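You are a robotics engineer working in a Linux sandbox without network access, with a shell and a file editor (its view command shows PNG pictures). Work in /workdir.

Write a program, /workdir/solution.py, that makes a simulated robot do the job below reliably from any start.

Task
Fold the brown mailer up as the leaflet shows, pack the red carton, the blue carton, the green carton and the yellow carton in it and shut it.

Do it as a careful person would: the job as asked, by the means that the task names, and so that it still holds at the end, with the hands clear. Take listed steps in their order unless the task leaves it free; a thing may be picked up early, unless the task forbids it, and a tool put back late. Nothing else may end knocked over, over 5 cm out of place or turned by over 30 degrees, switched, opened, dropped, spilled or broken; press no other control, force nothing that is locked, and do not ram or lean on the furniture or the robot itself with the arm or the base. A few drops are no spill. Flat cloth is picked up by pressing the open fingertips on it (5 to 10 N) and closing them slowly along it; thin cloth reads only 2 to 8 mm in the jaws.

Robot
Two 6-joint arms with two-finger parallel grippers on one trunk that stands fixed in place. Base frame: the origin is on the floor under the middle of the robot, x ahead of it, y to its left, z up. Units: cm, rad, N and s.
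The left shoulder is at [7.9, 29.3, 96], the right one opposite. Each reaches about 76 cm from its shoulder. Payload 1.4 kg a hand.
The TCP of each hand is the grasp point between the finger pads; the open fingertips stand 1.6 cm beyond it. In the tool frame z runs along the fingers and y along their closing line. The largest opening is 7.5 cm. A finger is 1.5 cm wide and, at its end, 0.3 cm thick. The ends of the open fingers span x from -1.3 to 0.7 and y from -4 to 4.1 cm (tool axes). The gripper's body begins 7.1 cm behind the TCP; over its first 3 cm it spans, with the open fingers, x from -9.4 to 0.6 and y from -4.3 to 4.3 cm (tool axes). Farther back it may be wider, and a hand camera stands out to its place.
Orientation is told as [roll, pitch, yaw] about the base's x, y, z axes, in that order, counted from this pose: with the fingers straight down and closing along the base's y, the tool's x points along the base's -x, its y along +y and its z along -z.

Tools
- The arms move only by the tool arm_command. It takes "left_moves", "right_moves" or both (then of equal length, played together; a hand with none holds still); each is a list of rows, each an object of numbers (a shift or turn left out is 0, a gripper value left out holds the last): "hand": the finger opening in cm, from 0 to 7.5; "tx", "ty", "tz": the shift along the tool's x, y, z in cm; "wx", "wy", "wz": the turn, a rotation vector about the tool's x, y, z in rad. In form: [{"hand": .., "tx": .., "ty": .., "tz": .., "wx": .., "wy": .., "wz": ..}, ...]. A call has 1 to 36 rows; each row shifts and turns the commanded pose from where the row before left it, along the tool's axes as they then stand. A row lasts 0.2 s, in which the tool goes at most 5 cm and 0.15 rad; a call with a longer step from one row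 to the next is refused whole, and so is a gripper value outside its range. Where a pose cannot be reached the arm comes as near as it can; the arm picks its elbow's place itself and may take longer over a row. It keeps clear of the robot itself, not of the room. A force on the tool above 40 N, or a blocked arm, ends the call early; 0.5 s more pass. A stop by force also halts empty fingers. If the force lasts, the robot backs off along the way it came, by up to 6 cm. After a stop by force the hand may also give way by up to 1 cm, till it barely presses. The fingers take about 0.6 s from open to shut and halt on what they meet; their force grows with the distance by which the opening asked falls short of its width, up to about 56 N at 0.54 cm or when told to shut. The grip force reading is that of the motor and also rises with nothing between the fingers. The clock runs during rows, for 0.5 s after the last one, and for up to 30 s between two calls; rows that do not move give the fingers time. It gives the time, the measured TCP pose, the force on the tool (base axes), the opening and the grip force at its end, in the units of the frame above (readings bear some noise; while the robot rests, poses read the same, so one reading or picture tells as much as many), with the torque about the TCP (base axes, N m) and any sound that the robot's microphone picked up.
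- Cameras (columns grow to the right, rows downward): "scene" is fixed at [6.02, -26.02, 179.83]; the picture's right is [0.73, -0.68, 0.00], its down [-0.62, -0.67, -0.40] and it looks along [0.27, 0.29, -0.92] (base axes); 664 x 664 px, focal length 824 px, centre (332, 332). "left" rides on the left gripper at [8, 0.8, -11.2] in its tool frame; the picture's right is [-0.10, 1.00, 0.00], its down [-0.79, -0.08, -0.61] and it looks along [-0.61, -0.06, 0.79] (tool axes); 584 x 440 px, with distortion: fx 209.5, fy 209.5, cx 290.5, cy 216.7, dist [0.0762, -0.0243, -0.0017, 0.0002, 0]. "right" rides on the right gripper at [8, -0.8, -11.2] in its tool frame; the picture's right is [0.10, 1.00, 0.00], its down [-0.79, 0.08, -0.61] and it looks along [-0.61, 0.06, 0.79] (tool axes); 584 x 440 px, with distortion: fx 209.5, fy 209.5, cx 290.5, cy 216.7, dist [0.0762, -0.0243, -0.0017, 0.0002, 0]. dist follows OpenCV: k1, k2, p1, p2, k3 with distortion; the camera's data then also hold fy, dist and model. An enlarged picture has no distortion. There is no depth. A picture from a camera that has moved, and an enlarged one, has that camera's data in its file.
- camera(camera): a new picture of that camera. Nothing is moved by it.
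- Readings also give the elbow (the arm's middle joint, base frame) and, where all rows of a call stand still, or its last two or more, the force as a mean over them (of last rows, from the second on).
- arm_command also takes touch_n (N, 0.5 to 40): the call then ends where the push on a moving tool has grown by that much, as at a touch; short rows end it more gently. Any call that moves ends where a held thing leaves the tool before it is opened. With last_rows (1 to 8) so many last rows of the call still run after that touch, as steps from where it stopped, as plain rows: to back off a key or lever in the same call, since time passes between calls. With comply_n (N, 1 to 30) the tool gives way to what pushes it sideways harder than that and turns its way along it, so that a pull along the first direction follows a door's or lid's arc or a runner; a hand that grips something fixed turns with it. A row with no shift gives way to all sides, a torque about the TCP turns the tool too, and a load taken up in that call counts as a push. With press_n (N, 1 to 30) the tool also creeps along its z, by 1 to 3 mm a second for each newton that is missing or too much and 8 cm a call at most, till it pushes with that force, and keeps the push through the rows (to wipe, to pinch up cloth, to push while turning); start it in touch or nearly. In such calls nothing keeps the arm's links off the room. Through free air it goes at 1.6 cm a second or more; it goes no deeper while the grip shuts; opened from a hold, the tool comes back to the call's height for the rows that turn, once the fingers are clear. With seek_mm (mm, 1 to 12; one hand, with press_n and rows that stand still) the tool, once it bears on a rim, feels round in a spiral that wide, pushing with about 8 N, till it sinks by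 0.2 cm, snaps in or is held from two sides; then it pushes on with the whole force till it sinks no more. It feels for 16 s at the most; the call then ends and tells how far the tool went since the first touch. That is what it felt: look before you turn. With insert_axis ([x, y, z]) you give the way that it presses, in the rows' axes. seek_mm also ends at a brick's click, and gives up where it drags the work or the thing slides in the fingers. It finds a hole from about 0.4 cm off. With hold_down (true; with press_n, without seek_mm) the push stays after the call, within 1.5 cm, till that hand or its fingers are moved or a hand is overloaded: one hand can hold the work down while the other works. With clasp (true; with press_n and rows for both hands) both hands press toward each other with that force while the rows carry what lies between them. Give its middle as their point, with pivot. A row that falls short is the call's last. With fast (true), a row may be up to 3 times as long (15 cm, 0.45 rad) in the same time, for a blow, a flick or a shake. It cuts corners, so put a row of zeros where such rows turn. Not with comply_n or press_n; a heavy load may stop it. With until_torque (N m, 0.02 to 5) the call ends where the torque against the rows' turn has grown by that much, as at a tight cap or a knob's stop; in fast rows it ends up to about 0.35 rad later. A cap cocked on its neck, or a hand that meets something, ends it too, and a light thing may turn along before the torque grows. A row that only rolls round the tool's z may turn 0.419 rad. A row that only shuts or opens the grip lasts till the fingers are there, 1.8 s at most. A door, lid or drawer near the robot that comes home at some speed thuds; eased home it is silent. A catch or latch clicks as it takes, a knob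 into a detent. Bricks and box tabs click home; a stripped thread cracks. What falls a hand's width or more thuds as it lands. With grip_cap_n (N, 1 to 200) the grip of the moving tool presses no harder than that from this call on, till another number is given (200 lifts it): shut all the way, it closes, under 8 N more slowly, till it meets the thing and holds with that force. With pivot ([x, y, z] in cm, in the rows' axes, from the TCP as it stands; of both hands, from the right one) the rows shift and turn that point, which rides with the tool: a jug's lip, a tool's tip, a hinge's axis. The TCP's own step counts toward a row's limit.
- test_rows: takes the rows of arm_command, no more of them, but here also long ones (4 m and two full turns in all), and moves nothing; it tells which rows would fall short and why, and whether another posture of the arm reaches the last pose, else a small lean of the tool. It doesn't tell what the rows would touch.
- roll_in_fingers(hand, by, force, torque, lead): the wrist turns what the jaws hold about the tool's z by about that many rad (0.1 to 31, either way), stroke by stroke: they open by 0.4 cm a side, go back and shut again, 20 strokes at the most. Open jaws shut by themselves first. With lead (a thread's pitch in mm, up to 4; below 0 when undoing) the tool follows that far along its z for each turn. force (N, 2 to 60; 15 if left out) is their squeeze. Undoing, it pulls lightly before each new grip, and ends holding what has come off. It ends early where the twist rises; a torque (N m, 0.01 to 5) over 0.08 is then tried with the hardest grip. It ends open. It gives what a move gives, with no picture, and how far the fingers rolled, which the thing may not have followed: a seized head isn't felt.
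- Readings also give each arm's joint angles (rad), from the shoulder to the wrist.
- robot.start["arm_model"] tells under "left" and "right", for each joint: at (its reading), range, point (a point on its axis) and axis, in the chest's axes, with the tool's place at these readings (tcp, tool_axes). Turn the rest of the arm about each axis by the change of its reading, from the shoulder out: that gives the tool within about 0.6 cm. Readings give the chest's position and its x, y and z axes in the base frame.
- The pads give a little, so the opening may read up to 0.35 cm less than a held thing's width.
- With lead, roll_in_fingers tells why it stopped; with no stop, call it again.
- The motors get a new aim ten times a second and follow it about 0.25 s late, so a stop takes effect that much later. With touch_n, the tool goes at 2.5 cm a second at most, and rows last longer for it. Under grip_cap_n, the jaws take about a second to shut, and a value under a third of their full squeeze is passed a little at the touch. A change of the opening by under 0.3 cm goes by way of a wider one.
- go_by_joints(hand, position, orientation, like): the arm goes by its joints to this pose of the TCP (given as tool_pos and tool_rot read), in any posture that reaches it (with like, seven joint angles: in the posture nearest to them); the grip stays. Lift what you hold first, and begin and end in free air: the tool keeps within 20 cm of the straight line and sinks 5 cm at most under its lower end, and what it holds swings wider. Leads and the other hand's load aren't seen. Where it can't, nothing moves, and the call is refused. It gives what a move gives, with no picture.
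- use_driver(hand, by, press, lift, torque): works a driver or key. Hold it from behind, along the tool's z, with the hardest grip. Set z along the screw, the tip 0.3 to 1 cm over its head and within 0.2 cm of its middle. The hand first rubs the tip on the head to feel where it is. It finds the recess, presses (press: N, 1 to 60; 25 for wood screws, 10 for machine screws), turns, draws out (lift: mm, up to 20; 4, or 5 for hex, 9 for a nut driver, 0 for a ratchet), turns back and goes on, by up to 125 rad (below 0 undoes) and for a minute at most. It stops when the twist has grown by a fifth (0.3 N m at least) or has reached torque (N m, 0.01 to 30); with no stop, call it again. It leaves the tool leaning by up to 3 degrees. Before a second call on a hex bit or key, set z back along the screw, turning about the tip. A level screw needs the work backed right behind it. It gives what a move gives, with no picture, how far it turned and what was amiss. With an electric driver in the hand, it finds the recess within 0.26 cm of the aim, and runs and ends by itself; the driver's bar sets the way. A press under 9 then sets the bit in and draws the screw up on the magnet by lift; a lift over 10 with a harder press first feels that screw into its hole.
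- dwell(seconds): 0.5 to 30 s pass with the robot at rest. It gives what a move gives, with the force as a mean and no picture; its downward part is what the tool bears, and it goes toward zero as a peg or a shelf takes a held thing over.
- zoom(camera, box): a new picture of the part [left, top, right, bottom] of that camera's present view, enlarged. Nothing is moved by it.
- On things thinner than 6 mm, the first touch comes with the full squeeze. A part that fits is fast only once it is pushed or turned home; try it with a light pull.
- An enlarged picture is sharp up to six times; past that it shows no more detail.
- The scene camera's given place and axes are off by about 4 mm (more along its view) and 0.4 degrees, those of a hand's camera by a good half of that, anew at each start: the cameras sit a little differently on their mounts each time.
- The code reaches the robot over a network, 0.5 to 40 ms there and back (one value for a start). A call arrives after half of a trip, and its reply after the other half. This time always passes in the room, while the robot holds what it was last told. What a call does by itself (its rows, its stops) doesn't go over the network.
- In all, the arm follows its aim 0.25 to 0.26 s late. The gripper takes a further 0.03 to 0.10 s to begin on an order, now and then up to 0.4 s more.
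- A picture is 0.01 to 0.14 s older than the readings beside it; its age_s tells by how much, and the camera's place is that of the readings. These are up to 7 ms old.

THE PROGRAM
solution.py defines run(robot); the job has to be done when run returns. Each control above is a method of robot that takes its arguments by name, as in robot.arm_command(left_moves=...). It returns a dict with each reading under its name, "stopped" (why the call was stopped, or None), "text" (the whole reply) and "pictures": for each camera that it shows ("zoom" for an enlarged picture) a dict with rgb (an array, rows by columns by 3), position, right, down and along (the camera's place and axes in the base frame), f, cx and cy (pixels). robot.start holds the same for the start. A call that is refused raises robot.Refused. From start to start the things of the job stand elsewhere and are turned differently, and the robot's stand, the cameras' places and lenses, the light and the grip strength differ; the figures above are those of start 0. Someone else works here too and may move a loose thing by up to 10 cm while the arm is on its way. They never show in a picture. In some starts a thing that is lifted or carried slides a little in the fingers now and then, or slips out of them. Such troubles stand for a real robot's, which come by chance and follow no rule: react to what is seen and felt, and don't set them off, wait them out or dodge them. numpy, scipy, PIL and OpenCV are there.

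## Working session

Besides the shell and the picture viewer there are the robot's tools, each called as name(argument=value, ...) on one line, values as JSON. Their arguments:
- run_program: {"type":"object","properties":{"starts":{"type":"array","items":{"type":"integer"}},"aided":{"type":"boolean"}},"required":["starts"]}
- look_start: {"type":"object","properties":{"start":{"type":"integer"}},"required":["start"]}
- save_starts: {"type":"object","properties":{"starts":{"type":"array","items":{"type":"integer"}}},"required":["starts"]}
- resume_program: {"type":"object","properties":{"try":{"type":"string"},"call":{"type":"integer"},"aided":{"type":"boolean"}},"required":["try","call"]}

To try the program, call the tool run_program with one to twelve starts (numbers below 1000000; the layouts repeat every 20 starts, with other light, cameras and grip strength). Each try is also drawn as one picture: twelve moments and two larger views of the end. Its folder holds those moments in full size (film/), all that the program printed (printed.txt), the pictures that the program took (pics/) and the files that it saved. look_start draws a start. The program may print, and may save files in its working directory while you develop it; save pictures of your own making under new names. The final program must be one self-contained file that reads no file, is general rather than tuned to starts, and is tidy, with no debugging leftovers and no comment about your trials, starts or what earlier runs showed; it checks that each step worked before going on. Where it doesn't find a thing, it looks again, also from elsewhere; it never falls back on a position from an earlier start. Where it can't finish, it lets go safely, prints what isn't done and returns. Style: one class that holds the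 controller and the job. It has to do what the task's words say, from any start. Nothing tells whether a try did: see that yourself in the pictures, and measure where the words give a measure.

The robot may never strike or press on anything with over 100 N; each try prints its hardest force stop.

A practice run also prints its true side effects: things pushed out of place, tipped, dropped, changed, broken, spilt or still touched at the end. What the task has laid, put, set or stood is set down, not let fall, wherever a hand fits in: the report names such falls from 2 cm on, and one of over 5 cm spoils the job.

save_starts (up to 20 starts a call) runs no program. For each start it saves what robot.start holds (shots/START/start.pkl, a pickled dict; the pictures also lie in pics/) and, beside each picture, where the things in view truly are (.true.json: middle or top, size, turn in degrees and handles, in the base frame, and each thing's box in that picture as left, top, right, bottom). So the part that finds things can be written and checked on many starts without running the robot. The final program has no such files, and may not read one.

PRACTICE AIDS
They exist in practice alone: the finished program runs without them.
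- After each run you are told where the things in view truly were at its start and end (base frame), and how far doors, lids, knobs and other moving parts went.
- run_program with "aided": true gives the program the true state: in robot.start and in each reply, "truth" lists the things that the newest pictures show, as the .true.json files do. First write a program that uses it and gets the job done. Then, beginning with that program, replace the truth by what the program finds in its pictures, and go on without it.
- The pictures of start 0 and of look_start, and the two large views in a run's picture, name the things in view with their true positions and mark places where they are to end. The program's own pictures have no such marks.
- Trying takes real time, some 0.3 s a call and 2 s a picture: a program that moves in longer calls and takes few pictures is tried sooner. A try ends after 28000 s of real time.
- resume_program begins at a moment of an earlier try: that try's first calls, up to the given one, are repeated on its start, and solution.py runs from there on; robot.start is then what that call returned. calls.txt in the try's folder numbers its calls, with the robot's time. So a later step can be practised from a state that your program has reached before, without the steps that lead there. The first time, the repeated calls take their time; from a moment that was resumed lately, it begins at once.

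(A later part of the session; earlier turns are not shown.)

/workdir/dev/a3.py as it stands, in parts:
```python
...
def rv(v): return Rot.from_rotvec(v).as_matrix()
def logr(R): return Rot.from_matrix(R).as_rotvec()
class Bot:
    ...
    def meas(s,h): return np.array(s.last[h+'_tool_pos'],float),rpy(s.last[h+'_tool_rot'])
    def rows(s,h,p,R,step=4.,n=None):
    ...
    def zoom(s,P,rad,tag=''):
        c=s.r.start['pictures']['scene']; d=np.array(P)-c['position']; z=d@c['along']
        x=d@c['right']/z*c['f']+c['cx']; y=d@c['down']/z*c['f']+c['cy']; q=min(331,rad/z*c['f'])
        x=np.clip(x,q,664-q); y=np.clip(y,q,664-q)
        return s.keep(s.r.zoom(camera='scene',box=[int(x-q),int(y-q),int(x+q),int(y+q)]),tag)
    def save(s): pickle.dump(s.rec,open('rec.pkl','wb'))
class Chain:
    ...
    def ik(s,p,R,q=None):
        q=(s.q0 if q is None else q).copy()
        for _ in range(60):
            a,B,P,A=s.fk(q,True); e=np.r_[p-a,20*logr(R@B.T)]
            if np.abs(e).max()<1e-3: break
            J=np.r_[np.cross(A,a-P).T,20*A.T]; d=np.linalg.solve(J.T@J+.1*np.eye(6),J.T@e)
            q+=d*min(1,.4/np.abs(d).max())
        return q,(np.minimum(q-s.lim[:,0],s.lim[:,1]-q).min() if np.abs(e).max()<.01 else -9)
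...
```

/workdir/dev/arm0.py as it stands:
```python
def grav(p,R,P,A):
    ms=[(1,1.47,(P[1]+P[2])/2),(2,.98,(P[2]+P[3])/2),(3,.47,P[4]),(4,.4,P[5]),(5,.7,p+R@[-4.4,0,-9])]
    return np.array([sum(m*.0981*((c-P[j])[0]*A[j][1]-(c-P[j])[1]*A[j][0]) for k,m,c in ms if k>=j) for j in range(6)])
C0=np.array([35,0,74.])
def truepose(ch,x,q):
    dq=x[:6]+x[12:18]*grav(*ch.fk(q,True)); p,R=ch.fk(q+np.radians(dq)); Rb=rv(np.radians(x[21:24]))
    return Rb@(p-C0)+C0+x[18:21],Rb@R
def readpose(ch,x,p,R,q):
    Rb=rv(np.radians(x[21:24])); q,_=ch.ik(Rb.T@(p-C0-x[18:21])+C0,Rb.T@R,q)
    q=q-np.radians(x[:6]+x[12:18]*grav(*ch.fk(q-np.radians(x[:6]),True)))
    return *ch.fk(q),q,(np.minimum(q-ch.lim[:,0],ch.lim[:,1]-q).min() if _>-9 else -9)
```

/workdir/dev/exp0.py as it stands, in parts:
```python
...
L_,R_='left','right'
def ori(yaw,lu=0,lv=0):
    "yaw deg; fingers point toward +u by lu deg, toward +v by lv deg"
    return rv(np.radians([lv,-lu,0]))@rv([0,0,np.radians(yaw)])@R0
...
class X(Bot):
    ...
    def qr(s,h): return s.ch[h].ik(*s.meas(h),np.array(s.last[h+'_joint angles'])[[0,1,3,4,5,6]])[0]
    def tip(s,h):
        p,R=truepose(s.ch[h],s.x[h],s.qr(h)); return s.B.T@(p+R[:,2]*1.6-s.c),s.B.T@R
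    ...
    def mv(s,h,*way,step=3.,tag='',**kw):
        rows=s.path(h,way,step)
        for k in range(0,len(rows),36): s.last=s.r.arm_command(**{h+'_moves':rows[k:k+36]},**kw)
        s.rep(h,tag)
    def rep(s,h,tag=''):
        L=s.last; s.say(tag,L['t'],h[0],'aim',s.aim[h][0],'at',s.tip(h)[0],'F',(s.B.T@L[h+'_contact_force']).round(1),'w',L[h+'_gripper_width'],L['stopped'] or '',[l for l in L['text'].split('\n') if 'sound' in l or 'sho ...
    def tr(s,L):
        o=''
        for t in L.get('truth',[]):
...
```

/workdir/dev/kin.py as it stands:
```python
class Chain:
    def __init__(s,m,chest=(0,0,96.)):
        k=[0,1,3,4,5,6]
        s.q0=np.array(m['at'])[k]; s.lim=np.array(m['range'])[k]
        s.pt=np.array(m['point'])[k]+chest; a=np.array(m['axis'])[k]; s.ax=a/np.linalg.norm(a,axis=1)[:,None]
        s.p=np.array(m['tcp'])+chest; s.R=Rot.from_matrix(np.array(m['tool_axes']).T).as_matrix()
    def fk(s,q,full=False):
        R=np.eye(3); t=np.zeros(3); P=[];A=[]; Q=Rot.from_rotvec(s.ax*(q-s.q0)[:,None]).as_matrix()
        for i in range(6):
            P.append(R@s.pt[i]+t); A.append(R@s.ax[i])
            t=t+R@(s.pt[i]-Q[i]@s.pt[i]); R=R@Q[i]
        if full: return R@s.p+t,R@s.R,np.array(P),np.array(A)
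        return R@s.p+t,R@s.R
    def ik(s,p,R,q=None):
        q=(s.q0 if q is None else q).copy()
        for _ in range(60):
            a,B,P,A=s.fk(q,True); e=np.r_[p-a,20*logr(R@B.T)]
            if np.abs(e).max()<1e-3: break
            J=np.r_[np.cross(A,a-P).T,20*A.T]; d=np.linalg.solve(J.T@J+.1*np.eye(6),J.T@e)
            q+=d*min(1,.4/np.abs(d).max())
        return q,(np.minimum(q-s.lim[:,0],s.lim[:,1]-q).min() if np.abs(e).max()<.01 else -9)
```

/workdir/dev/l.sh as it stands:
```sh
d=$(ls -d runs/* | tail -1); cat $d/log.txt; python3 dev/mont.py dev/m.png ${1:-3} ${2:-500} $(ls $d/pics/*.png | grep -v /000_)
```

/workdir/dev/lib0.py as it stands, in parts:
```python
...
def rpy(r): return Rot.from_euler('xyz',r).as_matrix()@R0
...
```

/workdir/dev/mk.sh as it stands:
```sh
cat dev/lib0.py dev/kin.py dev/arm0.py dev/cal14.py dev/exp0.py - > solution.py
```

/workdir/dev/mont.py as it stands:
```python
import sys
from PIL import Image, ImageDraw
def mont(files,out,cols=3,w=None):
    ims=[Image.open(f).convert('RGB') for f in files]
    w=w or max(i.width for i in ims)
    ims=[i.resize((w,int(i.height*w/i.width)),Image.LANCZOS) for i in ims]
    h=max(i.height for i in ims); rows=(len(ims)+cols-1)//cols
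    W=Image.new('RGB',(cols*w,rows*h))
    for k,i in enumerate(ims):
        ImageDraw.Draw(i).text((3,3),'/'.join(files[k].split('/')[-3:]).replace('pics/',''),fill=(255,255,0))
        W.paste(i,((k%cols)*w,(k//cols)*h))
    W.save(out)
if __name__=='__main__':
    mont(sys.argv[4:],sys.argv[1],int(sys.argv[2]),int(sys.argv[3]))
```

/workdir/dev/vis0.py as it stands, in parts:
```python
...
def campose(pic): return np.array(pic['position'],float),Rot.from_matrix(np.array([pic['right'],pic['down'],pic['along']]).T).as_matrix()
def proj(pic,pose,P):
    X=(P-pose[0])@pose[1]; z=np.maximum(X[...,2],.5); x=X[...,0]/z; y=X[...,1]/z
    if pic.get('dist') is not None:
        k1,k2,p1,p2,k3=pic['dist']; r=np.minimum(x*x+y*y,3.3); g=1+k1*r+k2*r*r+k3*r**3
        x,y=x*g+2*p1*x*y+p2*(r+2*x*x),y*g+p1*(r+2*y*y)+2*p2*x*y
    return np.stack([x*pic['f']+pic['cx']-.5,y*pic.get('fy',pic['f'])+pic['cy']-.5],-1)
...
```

View /workdir/dev/m.png

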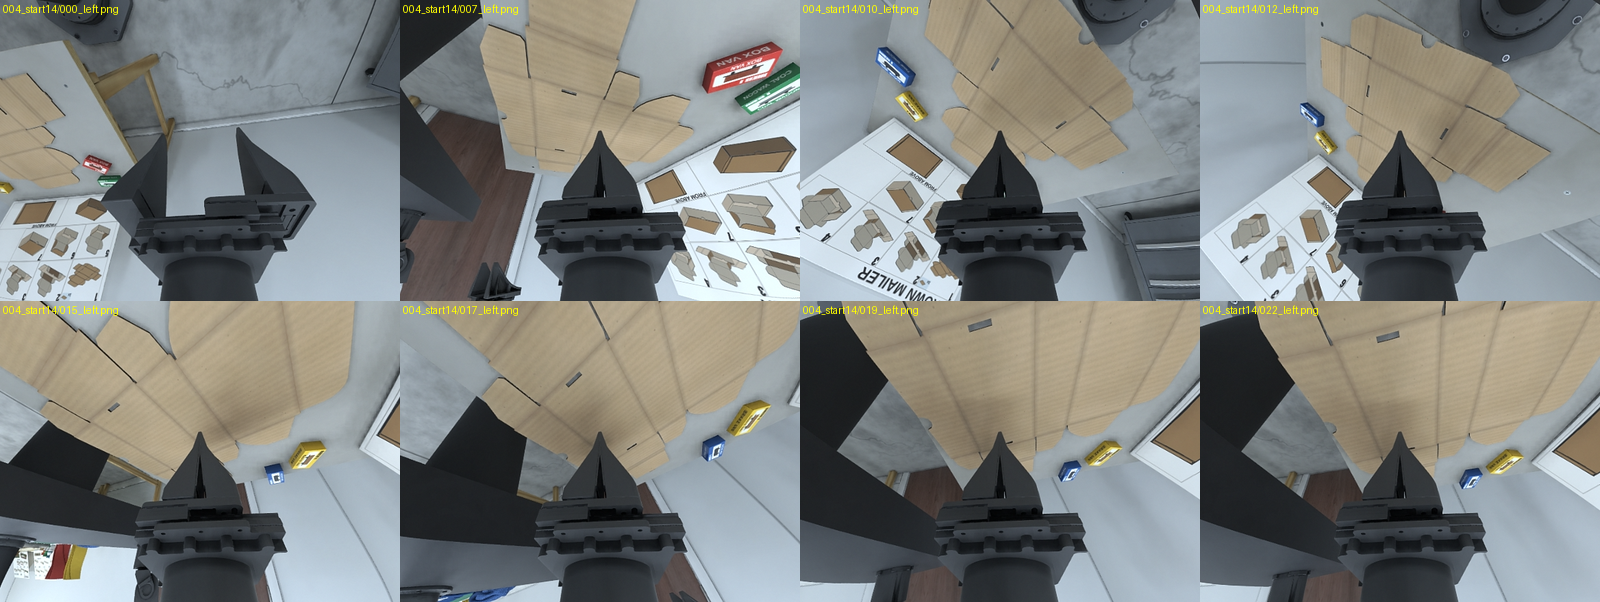

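```bash
cd /workdir; export OMP_NUM_THREADS=1; sed -i '1a from scipy.optimize import least_squares' dev/a3.py; python3 dev/a3.py | tee -a dev/cal14.py; sed -n '/^def run/,$p' solution.py > /tmp/r.py; sh dev/mk.sh < /tmp/r.py
cat > dev/dry.py <<'E'
import pickle,runpy,os
S=pickle.load(open('/workdir/shots/14/start.pkl','rb'))
class R:
    start=S
    def __getattr__(s,n): return lambda **k:S
os.chdir('/tmp'); runpy.run_path('/workdir/solution.py')['run'](R()); os.system('grep LIMIT log.txt|head -5')
E
python3 dev/dry.py
```

```text
# [0.085 0.07  0.049 0.055 0.049 0.092]
# [0.09  0.077 0.047 0.055 0.045 0.071]
CAL= {'left': [-0.086, 0.201, 1.096, -0.527, 0.523, -2.629, 0.247, -0.142, -0.201, 0.086, 0.132, 0.057, 0.0, 0.019, -0.102, 0.508, 0.41, 0.0, 0.254, -0.112, 0.218, 0.409, -0.759, -0.071], 'right': [0.544, -0.608, 0.136, -0.954, 1.773, 2.511, -0.212, -0.116, 0.225, 0.039, 0.187, 0.062, 0.0, 0.048, 0.028, 0.582, 0.011, -0.001, 0.036, -0.188, -0.28, -0.766, -0.225, 0.16]}
```

run_program(starts=[14], aided=true)

```text
start 14: the program ran to its end; ended at 41 s after 29 calls; force stops 1, the hardest at 40 N; side effects: mailer is still touched; picture: runs/006_start14/film.png
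truly, at the start (base frame, cm): brown mailer middle [33.5, 0.3, 74.1], turned -83.0 degrees; red carton middle [50.5, 20.3, 75.0], turned -134.0 degrees; brown mailer inside top [33.9, 0.3, 74.3], turned -83.0 degrees; blue carton middle [49.8, -21.6, 75.0], turned 89.0 degrees; green carton middle [58.0, 20.4, 75.0], turned 83.0 degrees; yellow carton middle [55.6, -16.1, 75.0], turned -110.0 degrees; brown mailer right inner wall middle [35.6, -17.3, 74.1], turned to -0.0 degrees (shut 90.0, open 0.0); brown mailer left inner wall middle [31.3, 17.8, 74.1], turned to -0.0 degrees (shut 90.0, open 0.0); brown mailer right wall top middle [35.3, -14.3, 74.1], turned to -0.0 degrees (shut 90.0, open 0.0); brown mailer right front ear middle [27.1, -11.3, 74.1], turned to -0.0 degrees (shut 90.0, open 0.0); brown mailer left wall top middle [31.7, 14.8, 74.1], turned to -0.0 degrees (shut 90.0, open 0.0); brown mailer right outer wall middle [34.9, -11.3, 74.1], turned to -0.0 degrees (shut 90.0, open 0.0)
truly, at the end (base frame, cm): brown mailer middle [33.2, 1.5, 74.1], turned -83.0 degrees; red carton middle [50.5, 20.3, 75.0], turned -134.0 degrees; brown mailer inside top [33.6, 1.5, 74.3], turned -83.0 degrees; blue carton middle [49.8, -21.6, 75.0], turned 89.0 degrees; green carton middle [58.0, 20.4, 75.0], turned 83.0 degrees; yellow carton middle [55.6, -16.1, 75.0], turned -110.0 degrees; brown mailer right outer wall middle [34.5, -10.0, 74.2], turned to 0.1 degrees (shut 90.0, open 0.0); brown mailer right wall top middle [34.9, -13.1, 74.2], turned to -0.0 degrees (shut 90.0, open 0.0); brown mailer right front ear middle [26.7, -10.0, 74.2], turned to 0.1 degrees (shut 90.0, open 0.0); brown mailer right back ear middle [42.1, -8.3, 74.2], turned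 to 0.0 degrees (shut 90.0, open 0.0); brown mailer front wall middle [25.4, 0.6, 74.2], turned to 0.3 degrees (shut 90.0, open 0.0); brown mailer back wall middle [41.1, 2.4, 74.1], turned to 0.0 degrees (shut 90.0, open 0.0); brown mailer right inner wall middle [35.2, -16.1, 74.2], turned to -0.0 degrees (shut 90.0, open 0.0); brown mailer right lid wing middle [49.9, -6.3, 74.2], turned to 0.0 degrees (shut 90.0, open 0.0); brown mailer left front ear middle [24.3, 11.3, 74.2], turned to -0.0 degrees (shut 90.0, open 0.0); brown mailer lid middle [48.8, 3.3, 74.2], turned to -0.0 degrees (shut 90.0, open 0.0)
truly, parts that move: brown mailer right inner wall turns from 90 (shut) to 0 (open) degrees: -0 at the start, -0 to -0 on the way, -0 at the end; brown mailer left inner wall turns from 90 (shut) to 0 (open) degrees: -0 at the start, -0 to -0 on the way, -0 at the end; brown mailer right wall top turns from 90 (shut) to 0 (open) degrees: -0 at the start, -0 to -0 on the way, -0 at the end; brown mailer right front ear turns from 90 (shut) to 0 (open) degrees: -0 at the start, -0 to 0.1 on the way, 0.1 at the end; brown mailer left wall top turns from 90 (shut) to 0 (open) degrees: -0 at the start, -0 to -0 on the way, -0 at the end; brown mailer right outer wall turns from 90 (shut) to 0 (open) degrees: -0 at the start, -0 to 0.1 on the way, 0.1 at the end; brown mailer right back ear turns from 90 (shut) to 0 (open) degrees: 0 at the start, 0 to 0 on the way, 0 at the end; brown mailer front wall turns from 90 (shut) to 0 (open) degrees: 0 at the start, 0 to 0.3 on the way, 0.3 at the end
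```

```bash
cd /workdir; sh dev/l.sh
```

```text
 4.2 r aim [ 0. -6.  2.] at [-0.34 -6.08  2.24] F [-1.1 -0.8  1.7] w 0.0   box[0.  0.  0.1] 0/0
hold 5.3 r aim [ 0.  -6.   0.5] at [-0.06 -5.92  0.75] F [-1.4 -0.   1.4] w 0.0   box[0.  0.  0.1] 0/0
hold 6.1 r aim [ 0. -6.  0.] at [-0.04 -5.96  0.25] F [-0.1 -1.   3.5] w 0.0   box[0.  0.  0.1] 0/0
hold 7.0 r aim [ 0.   -5.85 -0.5 ] at [-0.16 -5.83  0.11] F [-1.  -5.4 14.5] w 0.0   box[0.  0.  0.1] 0/0
hold 8.0 r aim [ 0.  -5.7 -1. ] at [-0.2  -5.54  0.03] F [-0.5 -8.7 20. ] w 0.0   box[-0.   0.3  0.1] 0/0
hold 9.2 r aim [ 0.  -5.4 -2. ] at [-0.13 -4.83  0.31] F [ 0.2 -0.   1.5] w 0.0 stopped in row 3 (right hand): the force on the tool passed its limit at 40 N (the readings are from after the stop); the commanded pose is now the measured one  box[-0.1  0.8  0.1] 0/0 Lo=0
hold 10.3 r aim [ 0.  -5.1 -3. ] at [-0.28 -4.56  0.08] F [ 0.7 -8.5 20.2] w 0.0   box[-0.   1.   0.1] 0/0 Lo=0
 14.3 l aim [-11.8   4.    2. ] at [-11.89  10.16  11.94] F [ 1.  -0.6  3.3] w 0.0  ["left hand out of reach, approached as far as the arm can: row 17 (row 17: the arm would meet the robot's body; short by 1.4 cm and 0.0 rad)"] box[-0.   1.1  0.1] 0/0
   pic box[-0.   1.1  0.1] 0/0
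down 15.5 l aim [-11.8   4.    0.5] at [-11.96  10.22  10.44] F [0.5 0.2 2.3] w 0.0   box[-0.   1.1  0.1] 0/0 Lo=0
down 16.3 l aim [-11.8   4.    0. ] at [-11.98  10.25   9.91] F [-0.   0.8  2.2] w 0.0   box[-0.1  1.2  0.1] 0/0 Lo=0
down 17.0 l aim [-11.8   4.   -0.5] at [-11.92  10.28   9.38] F [1.  0.4 1.4] w 0.0   box[-0.1  1.2  0.1] 0/0 Lo=0
push 18.0 l aim [-11.    4.   -0.4] at [-11.05  10.09   9.43] F [-3.2  1.1 -0.3] w 0.0   box[-0.1  1.2  0.1] 0/0 Lo=0
push 18.9 l aim [-10.    4.   -0.4] at [-9.98 10.07  9.42] F [-2.4  1.8 -0.6] w 0.0   box[-0.1  1.2  0.1] 0/0 Lo=0
push 19.8 l aim [-9.   4.  -0.4] at [-8.96 10.06  9.43] F [-2.8  2.4 -0.3] w 0.0   box[-0.1  1.2  0.1] 0/0 Lo=0
   pic box[-0.1  1.2  0.1] 0/0 Lo=0
arc 21.0 l aim [-8.95  4.    0.63] at [-8.87  9.98 10.32] F [-0.9 -0.3 -1.1] w 0.0   box[-0.1  1.2  0.1] 0/0 Lo=0
arc 22.0 l aim [-8.78  4.    1.23] at [-8.72 10.02 10.91] F [-0.5 -0.8 -2.4] w 0.0   box[-0.1  1.2  0.1] 0/0 Lo=0
arc 22.9 l aim [-8.52  4.    1.8 ] at [-8.37 10.03 11.53] F [-0.9 -0.8 -1.8] w 0.0   box[-0.1  1.2  0.1] 0/0 Lo=0
arc 24.0 l aim [-7.95  4.    2.55] at [-7.8   9.99 12.31] F [-1.   1.1 -1.7] w 0.0   box[-0.1  1.2  0.1] 0/0 Lo=0
arc 25.2 l aim [-7.2   4.    3.12] at [-7.09 10.04 12.95] F [-2.7  1.6 -1. ] w 0.0   box[-0.1  1.2  0.1] 0/0 Lo=0
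arc 26.3 l aim [-6.33  4.    3.48] at [-6.11 10.02 13.38] F [-2.3  2.8 -0.5] w 0.0   box[-0.1  1.2  0.1] 0/0 Lo=0
arc 27.5 l aim [-5.4  4.   3.6] at [-5.25 10.02 13.48] F [-3.6  2.1 -1.1] w 0.0   box[-0.1  1.2  0.1] 0/0 Lo=0
   pic box[-0.1  1.2  0.1] 0/0 Lo=0
   pic box[-0.1  1.2  0.1] 0/0 Lo=0
release 28.9 l aim [-9.  4.  5.] at [-8.86  9.72 14.84] F [ 1.3 -2.2  1.2] w 0.0   box[-0.1  1.2  0.1] 0/0
release 30.0 l aim [-12.   4.   5.] at [-12.11  10.09  14.76] F [ 2.  -1.8  1.2] w 0.0   box[-0.1  1.2  0.1] 0/0
 40.6 l aim [-12.   4.   5.] at [-12.12  10.15  14.73] F [ 1.6 -1.1  0.8] w 0.0   box[-0.1  1.3  0.1] 0/0
   pic box[-0.1  1.3  0.1] 0/0
```

View /workdir/dev/m.png

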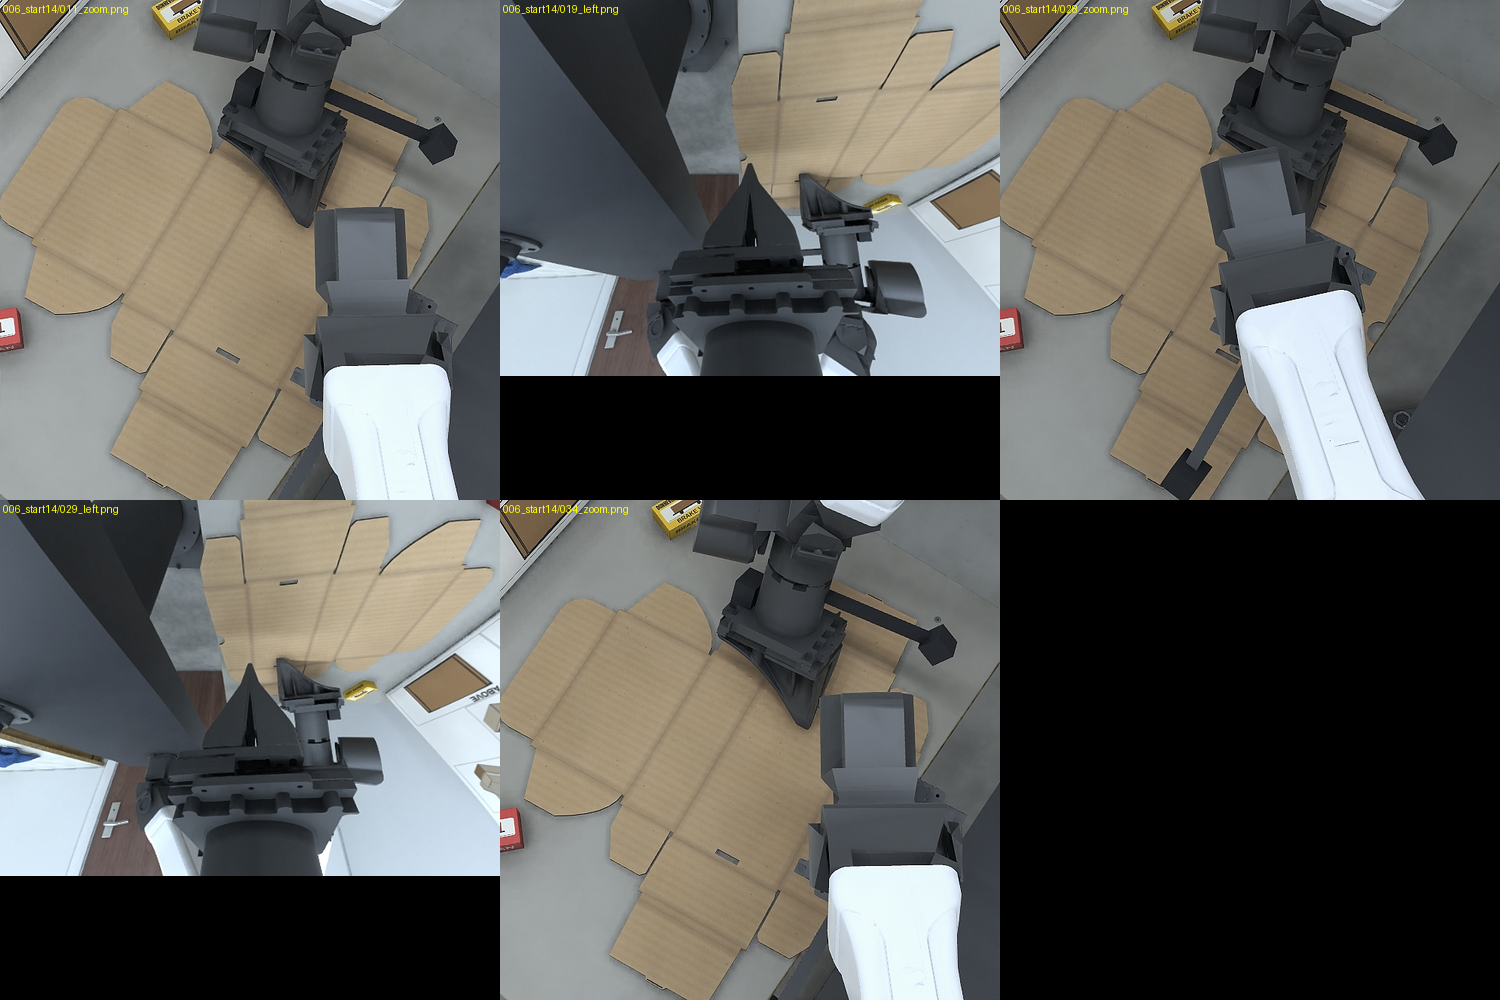

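```bash
cd /workdir; export OMP_NUM_THREADS=1; python3 - <<'E'
s=open('dev/exp0.py').read()
s=s.replace("        s.rep(h,tag)\n","""        s.rep(h,tag)
        if s.last['stopped'] or 'out of reach' in s.last['text']:
            for k in (L_,R_):
                if k==h or s.last['stopped']: s.cmd[k]=s.meas(k); s.aim[k]=s.tip(k); s.q[k]=s.qr(k)
""",1)
open('dev/exp0.py','w').write(s)
E
sh dev/mk.sh <<'E'
import re
def run(robot):
    b=X(robot); rng=np.random.default_rng(0)
    cam=b.B.T@(robot.start['pictures']['scene']['position']-b.c)
    p=np.array([12,-2,18.]); d=np.array([4,6,20])-cam; d/=np.linalg.norm(d); z=np.array([.75,-.66,0]); z-=d*(z@d); z/=np.linalg.norm(z)
    b.mv(L_,([0,20,22],ori(-40),0))
    for y,g in ((np.cross(z,d),0),(np.cross(z,d),7.5),(d,0)):
        R=np.c_[np.cross(y,z),y,z]; b.mv(L_,(p,R,g)); b.mv(L_,(p,R,g)); b.zoom(b.B@(p-z*16)+b.c,21,b.tip(L_)); b.zoom(b.B@(p-z*4-R[:,0]*3)+b.c,8,b.tip(L_))
    b.mv(L_,([0,22,15],ori(-40),0))
    T=[]
    def scan(p,R):
        keep=dict(b.cmd),dict(b.aim),dict(b.q); a,A=b.cmd[L_]
        R=b.B@R; p=b.B@p+b.c
        qs=[];q=b.q[L_]
        for k in range(1,37):
            q,m=b.ch[L_].ik(a+(p-a)*k/36,A@rv(logr(A.T@R)*k/36),q); qs.append(q)
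        t=robot.test_rows(left_moves=b.rows(L_,p,R,n=36))['text']; b.cmd,b.aim,b.q=keep
        T.append((qs,b.qr(R_),b.last['left_gripper_width'],b.last['right_gripper_width'],t[:400]))
    for k in range(40): scan(np.array([-25,rng.uniform(0,25),rng.uniform(0,14)]),ori(rng.uniform(-150,40),rng.uniform(-25,25),rng.uniform(-40,10)))
    b.mv(L_,([0,22,3],ori(-40),0))
    for k in range(40): scan(np.array([-25,rng.uniform(0,25),rng.uniform(0,3)]),ori(rng.uniform(-150,40),rng.uniform(-25,25),rng.uniform(-40,10)))
    for yaw,lv in ((0,20),(90,20),(-60,0),(140,10)):
        b.mv(R_,([0,-8,20],ori(yaw,0,lv),0),([0,-4,3],))
        for k in range(25): scan(np.array([rng.uniform(-8,8),-4,rng.uniform(0,9)]),ori(rng.uniform(-150,60),rng.uniform(-25,25),rng.uniform(-45,0)))
    pickle.dump(T,open('T.pkl','wb')); b.save()
    b.mv(R_,([0,-30,20],ori(0),0))
    for lu,lv in ((0,0),(20,0),(40,0),(-20,0),(-35,0),(0,-20),(0,-40),(0,-60)):
        O=ori(0,lu,lv)
        b.mv(L_,([0,0,2.5],O),([0,0,1.5],))
        b.mv(L_,([0,0,-.2],),step=.25,tag=f'probe {lu} {lv}')
        b.mv(L_,([0,0,2.5],O))
E
python3 dev/dry.py
```

```text
LIMIT left [10.5   0.75 18.5 ] [ 0.65  0.54  2.62 -1.71  1.63  0.14]
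LIMIT left [11.25 -0.62 18.25] [ 0.67  0.73  2.53 -1.93  1.66  0.13]
LIMIT left [12. -2. 18.] [ 0.69  0.89  2.41 -2.1   1.68  0.11]
LIMIT left [12. -2. 18.] [ 0.69  0.89  2.41 -2.1   1.68  0.11]
LIMIT left [12. -2. 18.] [ 0.69  0.89  2.41 -2.1   1.68  0.11]
```

run_program(starts=[14], aided=true)

```text
start 14: the program ran to its end; ended at 80 s after 224 calls; force stops 0; side effects: none; picture: runs/007_start14/film.png
truly, at the start (base frame, cm): brown mailer middle [33.5, 0.3, 74.1], turned -83.0 degrees; red carton middle [50.5, 20.3, 75.0], turned -134.0 degrees; brown mailer inside top [33.9, 0.3, 74.3], turned -83.0 degrees; blue carton middle [49.8, -21.6, 75.0], turned 89.0 degrees; green carton middle [58.0, 20.4, 75.0], turned 83.0 degrees; yellow carton middle [55.6, -16.1, 75.0], turned -110.0 degrees; brown mailer right inner wall middle [35.6, -17.3, 74.1], turned to -0.0 degrees (shut 90.0, open 0.0); brown mailer left inner wall middle [31.3, 17.8, 74.1], turned to -0.0 degrees (shut 90.0, open 0.0); brown mailer right wall top middle [35.3, -14.3, 74.1], turned to -0.0 degrees (shut 90.0, open 0.0); brown mailer right front ear middle [27.1, -11.3, 74.1], turned to -0.0 degrees (shut 90.0, open 0.0); brown mailer left wall top middle [31.7, 14.8, 74.1], turned to -0.0 degrees (shut 90.0, open 0.0); brown mailer right outer wall middle [34.9, -11.3, 74.1], turned to -0.0 degrees (shut 90.0, open 0.0)
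truly, at the end (base frame, cm): brown mailer middle [33.4, 0.0, 74.1], turned -83.0 degrees; red carton middle [50.5, 20.3, 75.0], turned -134.0 degrees; brown mailer inside top [33.8, 0.0, 74.3], turned -83.0 degrees; blue carton middle [49.8, -21.6, 75.0], turned 89.0 degrees; green carton middle [58.0, 20.4, 75.0], turned 83.0 degrees; yellow carton middle [55.6, -16.1, 75.0], turned -110.0 degrees; brown mailer back wall middle [41.3, 1.0, 74.1], turned to 0.0 degrees (shut 90.0, open 0.0); brown mailer front wall middle [25.6, -1.0, 74.2], turned to 0.0 degrees (shut 90.0, open 0.0); brown mailer left outer wall middle [32.0, 11.5, 74.2], turned to 0.0 degrees (shut 90.0, open 0.0); brown mailer left back ear middle [39.8, 11.6, 74.2], turned to 0.0 degrees (shut 90.0, open 0.0); brown mailer left front ear middle [24.4, 9.7, 74.2], turned to 0.0 degrees (shut 90.0, open 0.0); brown mailer right outer wall middle [34.9, -11.5, 74.2], turned to 0.0 degrees (shut 90.0, open 0.0); brown mailer left wall top middle [31.6, 14.6, 74.2], turned to -0.0 degrees (shut 90.0, open 0.0); brown mailer right back ear middle [42.5, -9.7, 74.2], turned to 0.0 degrees (shut 90.0, open 0.0); brown mailer right front ear middle [27.1, -11.6, 74.2], turned to 0.0 degrees (shut 90.0, open 0.0); brown mailer lid middle [49.0, 1.9, 74.1], turned to -0.0 degrees (shut 90.0, open 0.0)
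truly, parts that move: brown mailer right inner wall turns from 90 (shut) to 0 (open) degrees: -0 at the start, -0 to -0 on the way, -0 at the end; brown mailer left inner wall turns from 90 (shut) to 0 (open) degrees: -0 at the start, -0 to -0 on the way, -0 at the end; brown mailer right wall top turns from 90 (shut) to 0 (open) degrees: -0 at the start, -0 to -0 on the way, -0 at the end; brown mailer right front ear turns from 90 (shut) to 0 (open) degrees: -0 at the start, -0 to -0 on the way, 0 at the end; brown mailer left wall top turns from 90 (shut) to 0 (open) degrees: -0 at the start, -0 to -0 on the way, -0 at the end; brown mailer right outer wall turns from 90 (shut) to 0 (open) degrees: -0 at the start, -0 to -0 on the way, 0 at the end; brown mailer left outer wall turns from 90 (shut) to 0 (open) degrees: -0 at the start, -0 to -0 on the way, 0 at the end; brown mailer left back ear turns from 90 (shut) to 0 (open) degrees: 0 at the start, 0 to 0 on the way, 0 at the end
```

```bash
cd /workdir; grep -E "probe|reach|stopped" runs/007*/log.txt | cut -c1-150;  cat dev/lib0.py dev/kin.py dev/vis0.py - > dev/a4.py <<'E'
rec=pickle.load(open('runs/007_start14/rec.pkl','rb')); B=rv([0,0,np.radians(7.05)]); c=np.array([33.47,.27,74.]); ims=[]
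for k in (0,4,3,5):
    (p,R),L,r=rec[k]; pic=r['pictures']['zoom']; p0=campose(pic); pose=(p0[0]+[.25,.68,-.5],rv(np.radians([-.15,.52,.16]))@p0[1]); p=B@p+c; R=B@R
    ax=1 if k<4 else 0; s,lo,hi,zl,g=(20,-15,15,-32,2) if k%2==0 else ((50,-7,7,-12,1) if ax else (50,-11,2,-12,1))
    a,z=np.meshgrid(np.arange(lo,hi,1/s),zl+np.arange(700)/s); X=proj(pic,pose,p+a[...,None]*R[:,ax]+z[...,None]*R[:,2]-(4.4*R[:,0] if k==0 else 0)).astype('f4')
    im=cv2.remap(pic['rgb'],X[...,0],X[...,1],1); im=(255*(im/255)**.6).astype('u1')
    for v in range(lo+lo%g,hi,g):
        cv2.putText(im,str(v),((v-lo)*s-5,10),0,.4,(255,0,0))
        for w in range(zl,2,g): cv2.circle(im,((v-lo)*s,(w-zl)*s),1,(255,255,0),-1); cv2.putText(im,str(w),(0,(w-zl)*s+4),0,.4,(255,0,0))
    ims.append(im)
cv2.imwrite('dev/m.png',np.hstack(ims)[...,::-1])
import re,collections
T=pickle.load(open('runs/007_start14/T.pkl','rb')); print(collections.Counter(re.sub(r'[\d.]+','',(re.findall(r'\((row.*?);',t[-1])+[''])[0]) for t in T)); print(T[100][-1])
E
python3 dev/a4.py
```

```text
 6.1 l aim [12. -2. 18.] at [ 9.78  1.64 17.93] F [-1.3  1.6  2.4] w 0.03  ['left hand out of reach, approached as far as the arm can: row 14 (row 14:
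 6.9 l aim [12. -2. 18.] at [ 9.93  1.51 18.56] F [-0.9  2.3  3.2] w 0.03  ['left hand out of reach, approached as far as the arm can: row 1 (row 1: j
 8.2 l aim [12. -2. 18.] at [10.01  1.39 18.68] F [-0.   0.6  2.2] w 7.48  ['left hand out of reach, approached as far as the arm can: row 1 (row 1: j
 8.9 l aim [12. -2. 18.] at [10.06  1.33 18.77] F [ 0.6  0.8 -0.2] w 7.48  ['left hand out of reach, approached as far as the arm can: row 1 (row 1: j
 10.3 l aim [12. -2. 18.] at [10.42  1.29 19.1 ] F [-0.6  0.5  1.7] w 0.0  ['left hand out of reach, approached as far as the arm can: row 1 (row 1: j
 11.2 l aim [12. -2. 18.] at [10.54  1.14 19.08] F [-1.6  1.8  1.6] w 0.0  ['left hand out of reach, approached as far as the arm can: row 1 (row 1: j
 40.1 r aim [ 0. -4.  3.] at [ 0.03 -5.12  6.27] F [ 3.4  1.8 -1.8] w 0.0  ['right hand out of reach, approached as far as the arm can: row 6 (row 6: 
probe 0 0 48.9 l aim [ 0.   0.  -0.2] at [-0.44 -0.38  0.31] F [-1.3  1.3  2. ] w 0.0   box[0.  0.  0.1] 0/0
probe 20 0 52.9 l aim [ 0.   0.  -0.2] at [-0.51 -0.36  0.34] F [-0.5 -1.   7.3] w 0.0   box[0.  0.  0.1] 0/0
probe 40 0 57.0 l aim [ 0.   0.  -0.2] at [-0.32 -0.27  0.47] F [-4.5  2.  11.4] w 0.0   box[0.  0.  0.1] 0/0
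probe -20 0 62.2 l aim [ 0.   0.  -0.2] at [-0.28 -0.31  0.44] F [-2.9  3.   5.3] w 0.0   box[ 0.  -0.1  0.1] 0/0
 64.1 l aim [0.  0.  1.5] at [ 0.   -0.46  2.54] F [-6.3  4.4  1.4] w 0.0  ['left hand out of reach, approached as far as the arm can: row 3 (row 3: j
probe -35 0 67.0 l aim [ 0.   0.  -0.2] at [-0.63  0.13  0.57] F [ 3.3 -2.9  5.1] w 0.0   box[-0.1  0.   0.2] 0/0
 67.8 l aim [0.  0.  2.5] at [-0.22  0.09  0.89] F [-6.5  4.   1.7] w 0.0  ['left hand out of reach, approached as far as the arm can: row 1 (row 1: j
probe 0 -20 71.7 l aim [ 0.   0.  -0.2] at [-0.45  0.28  0.21] F [0.1 0.8 3.5] w 0.0   box[-0.1 -0.1  0.1] 0/0
probe 0 -40 75.7 l aim [ 0.   0.  -0.2] at [-0.26  0.1   0.2 ] F [-2.4  3.   6.8] w 0.0   box[-0.1 -0.3  0.1] 0/0
probe 0 -60 79.8 l aim [ 0.   0.  -0.2] at [-0.24  0.03  0.18] F [-0.5  1.4  5.3] w 0.0   box[-0.1 -0.3  0.1] 0/0
Counter({'row : the arm would meet the other arm': 82, "row : the arm would meet the robot's body": 78, '': 19, 'row : joint  at its end ( is at the shoulder)': 1})
every row is in reach
```

View /workdir/dev/m.png

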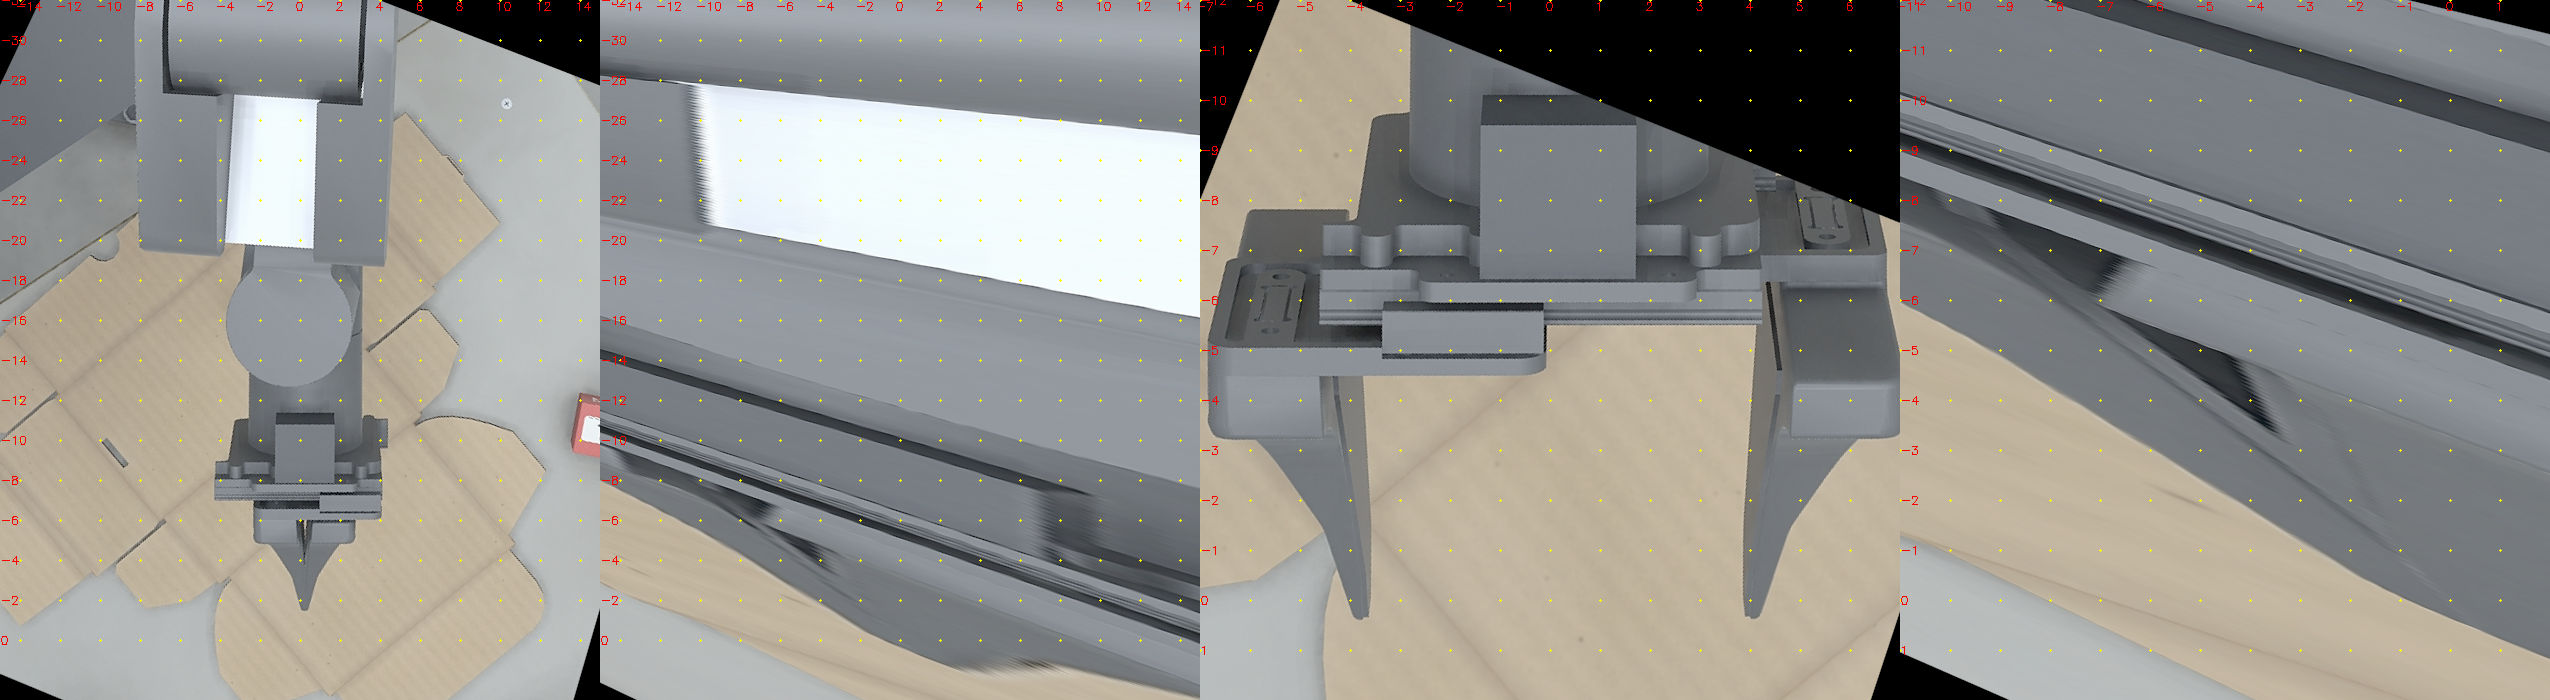

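```bash
cd /workdir; cat dev/lib0.py dev/kin.py dev/vis0.py - > dev/a4.py <<'E'
rec=pickle.load(open('runs/003_start10/rec.pkl','rb')); ims=[]
for k,ax,big in ((18,0,1),(19,0,0),(21,1,0)):
    _,L,r=rec[k]; pic=r['pictures']['zoom']; pose=campose(pic); R=rpy(L['left_tool_rot']); p=np.array(L['left_tool_pos'])+R[:,2]*1.6
    s,lo,hi,zl,g=(20,-16,11,-28,2) if big else ((50,-5,5,-11,1) if ax else (50,-11,2,-11,1))
    a,z=np.meshgrid(np.arange(lo,hi,1/s),zl+np.arange(600)/s); X=proj(pic,pose,p+a[...,None]*R[:,ax]+z[...,None]*R[:,2]).astype('f4')
    im=cv2.remap(pic['rgb'],X[...,0],X[...,1],1); im=(255*(im/255)**.6).astype('u1'); d=R.T@(p-pose[0]); print(d/np.linalg.norm(d),L['left_joint angles'])
    for v in range(lo+lo%g,hi,g):
        cv2.putText(im,str(v),((v-lo)*s-5,10),0,.4,(255,0,0))
        for w in range(zl,2,g): cv2.circle(im,((v-lo)*s,(w-zl)*s),1,(255,255,0),-1); cv2.putText(im,str(w),(0,(w-zl)*s+4),0,.4,(255,0,0))
    ims.append(im)
cv2.imwrite('dev/m.png',np.hstack(ims)[...,::-1])
# beam corners from two scene views
def ray(st,px):
    p=pickle.load(open(f'shots/{st}/start.pkl','rb'))['pictures']['scene']; o,R=campose(p); return o,R@[(px[0]*1.66-332)/p['f'],(px[1]*1.66-332)/p['f'],1]
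for st,px in ((17,(63,251)),(17,(352,252)),(5,(347,257)),(5,(0,263)),(3,(300,343)),(3,(289,105)),(1,(0,251)),(19,(365,162))):
    o,d=ray(st,px); print(st,[(o+d*(z-o[2])/d[2]).round(1) for z in (88,89.3,92)])
o,d=ray(3,(296,366)); print([(o+d*(x-o[0])/d[0]).round(1) for x in (11,12,13)])
E
python3 dev/a4.py
```

```text
[ 0.17780104 -0.92198732  0.34398571] [-0.279, 0.248, 0.0, 1.785, 1.11, 1.566, 0.569]
[ 0.17780104 -0.92198732  0.34398571] [-0.279, 0.248, 0.0, 1.785, 1.11, 1.566, 0.569]
[-0.92355322 -0.1771561   0.34009583] [-0.091, 0.223, 0.0, 1.82, 1.114, 1.564, -0.812]
17 [array([16.6, 43.8, 88. ]), array([16.6, 43.2, 89.3]), array([16.5, 42. , 92. ])]
17 [array([ 16.6, -42.7,  88. ]), array([ 16.6, -42. ,  89.3]), array([ 16.5, -40.7,  92. ])]
5 [array([ 16.1, -41.6,  88. ]), array([ 16.1, -41.1,  89.3]), array([ 16. , -40.1,  92. ])]
5 [array([17.6, 39.8, 88. ]), array([17.5, 39.2, 89.3]), array([17.4, 37.8, 92. ])]
3 [array([17.5, 46.4, 88. ]), array([17.7, 47.3, 89.3]), array([18.2, 49.2, 92. ])]
3 [array([ 17.3, -35. ,  88. ]), array([ 17.6, -31.8,  89.3]), array([ 18. , -25.1,  92. ])]
1 [array([16.7, 26. , 88. ]), array([16.8, 25.4, 89.3]), array([17.1, 24.1, 92. ])]
19 [array([ 19.6, -39.4,  88. ]), array([ 19.4, -38.4,  89.3]), array([ 18.9, -36.4,  92. ])]
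[array([11. , 22.4, 44.6]), array([12. , 26.3, 50.7]), array([13. , 30.1, 56.8])]
```

View /workdir/dev/m.png

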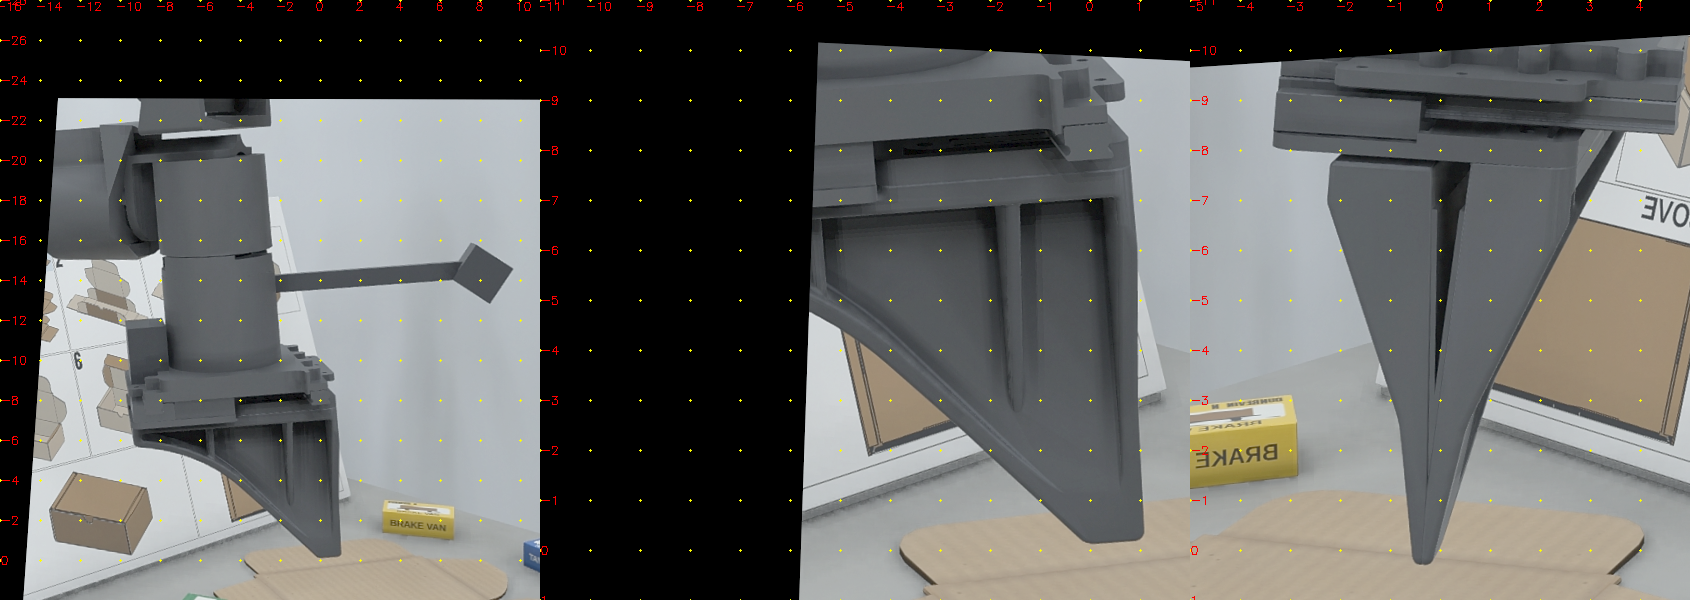

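```bash
cd /workdir; export OMP_NUM_THREADS=1
for g in osmesa egl; do MUJOCO_GL=$g timeout 60 python3 -c "
import mujoco,time
m=mujoco.MjModel.from_xml_string('<mujoco><worldbody><geom size=\"1\"/></worldbody></mujoco>'); d=mujoco.MjData(m); r=mujoco.Renderer(m,400,400); r.update_scene(d); t=time.time(); print(r.render().mean(),time.time()-t)" 2>&1 | tail -1; done; which gcc g++ cc clang
```

```text
AttributeError: 'NoneType' object has no attribute 'glGetError'
AttributeError: 'NoneType' object has no attribute 'eglQueryString'which: no gcc in (/usr/local/sbin:/usr/local/bin:/usr/sbin:/usr/bin:/sbin:/bin)
which: no g++ in (/usr/local/sbin:/usr/local/bin:/usr/sbin:/usr/bin:/sbin:/bin)
which: no cc in (/usr/local/sbin:/usr/local/bin:/usr/sbin:/usr/bin:/sbin:/bin)
which: no clang in (/usr/local/sbin:/usr/local/bin:/usr/sbin:/usr/bin:/sbin:/bin)
```

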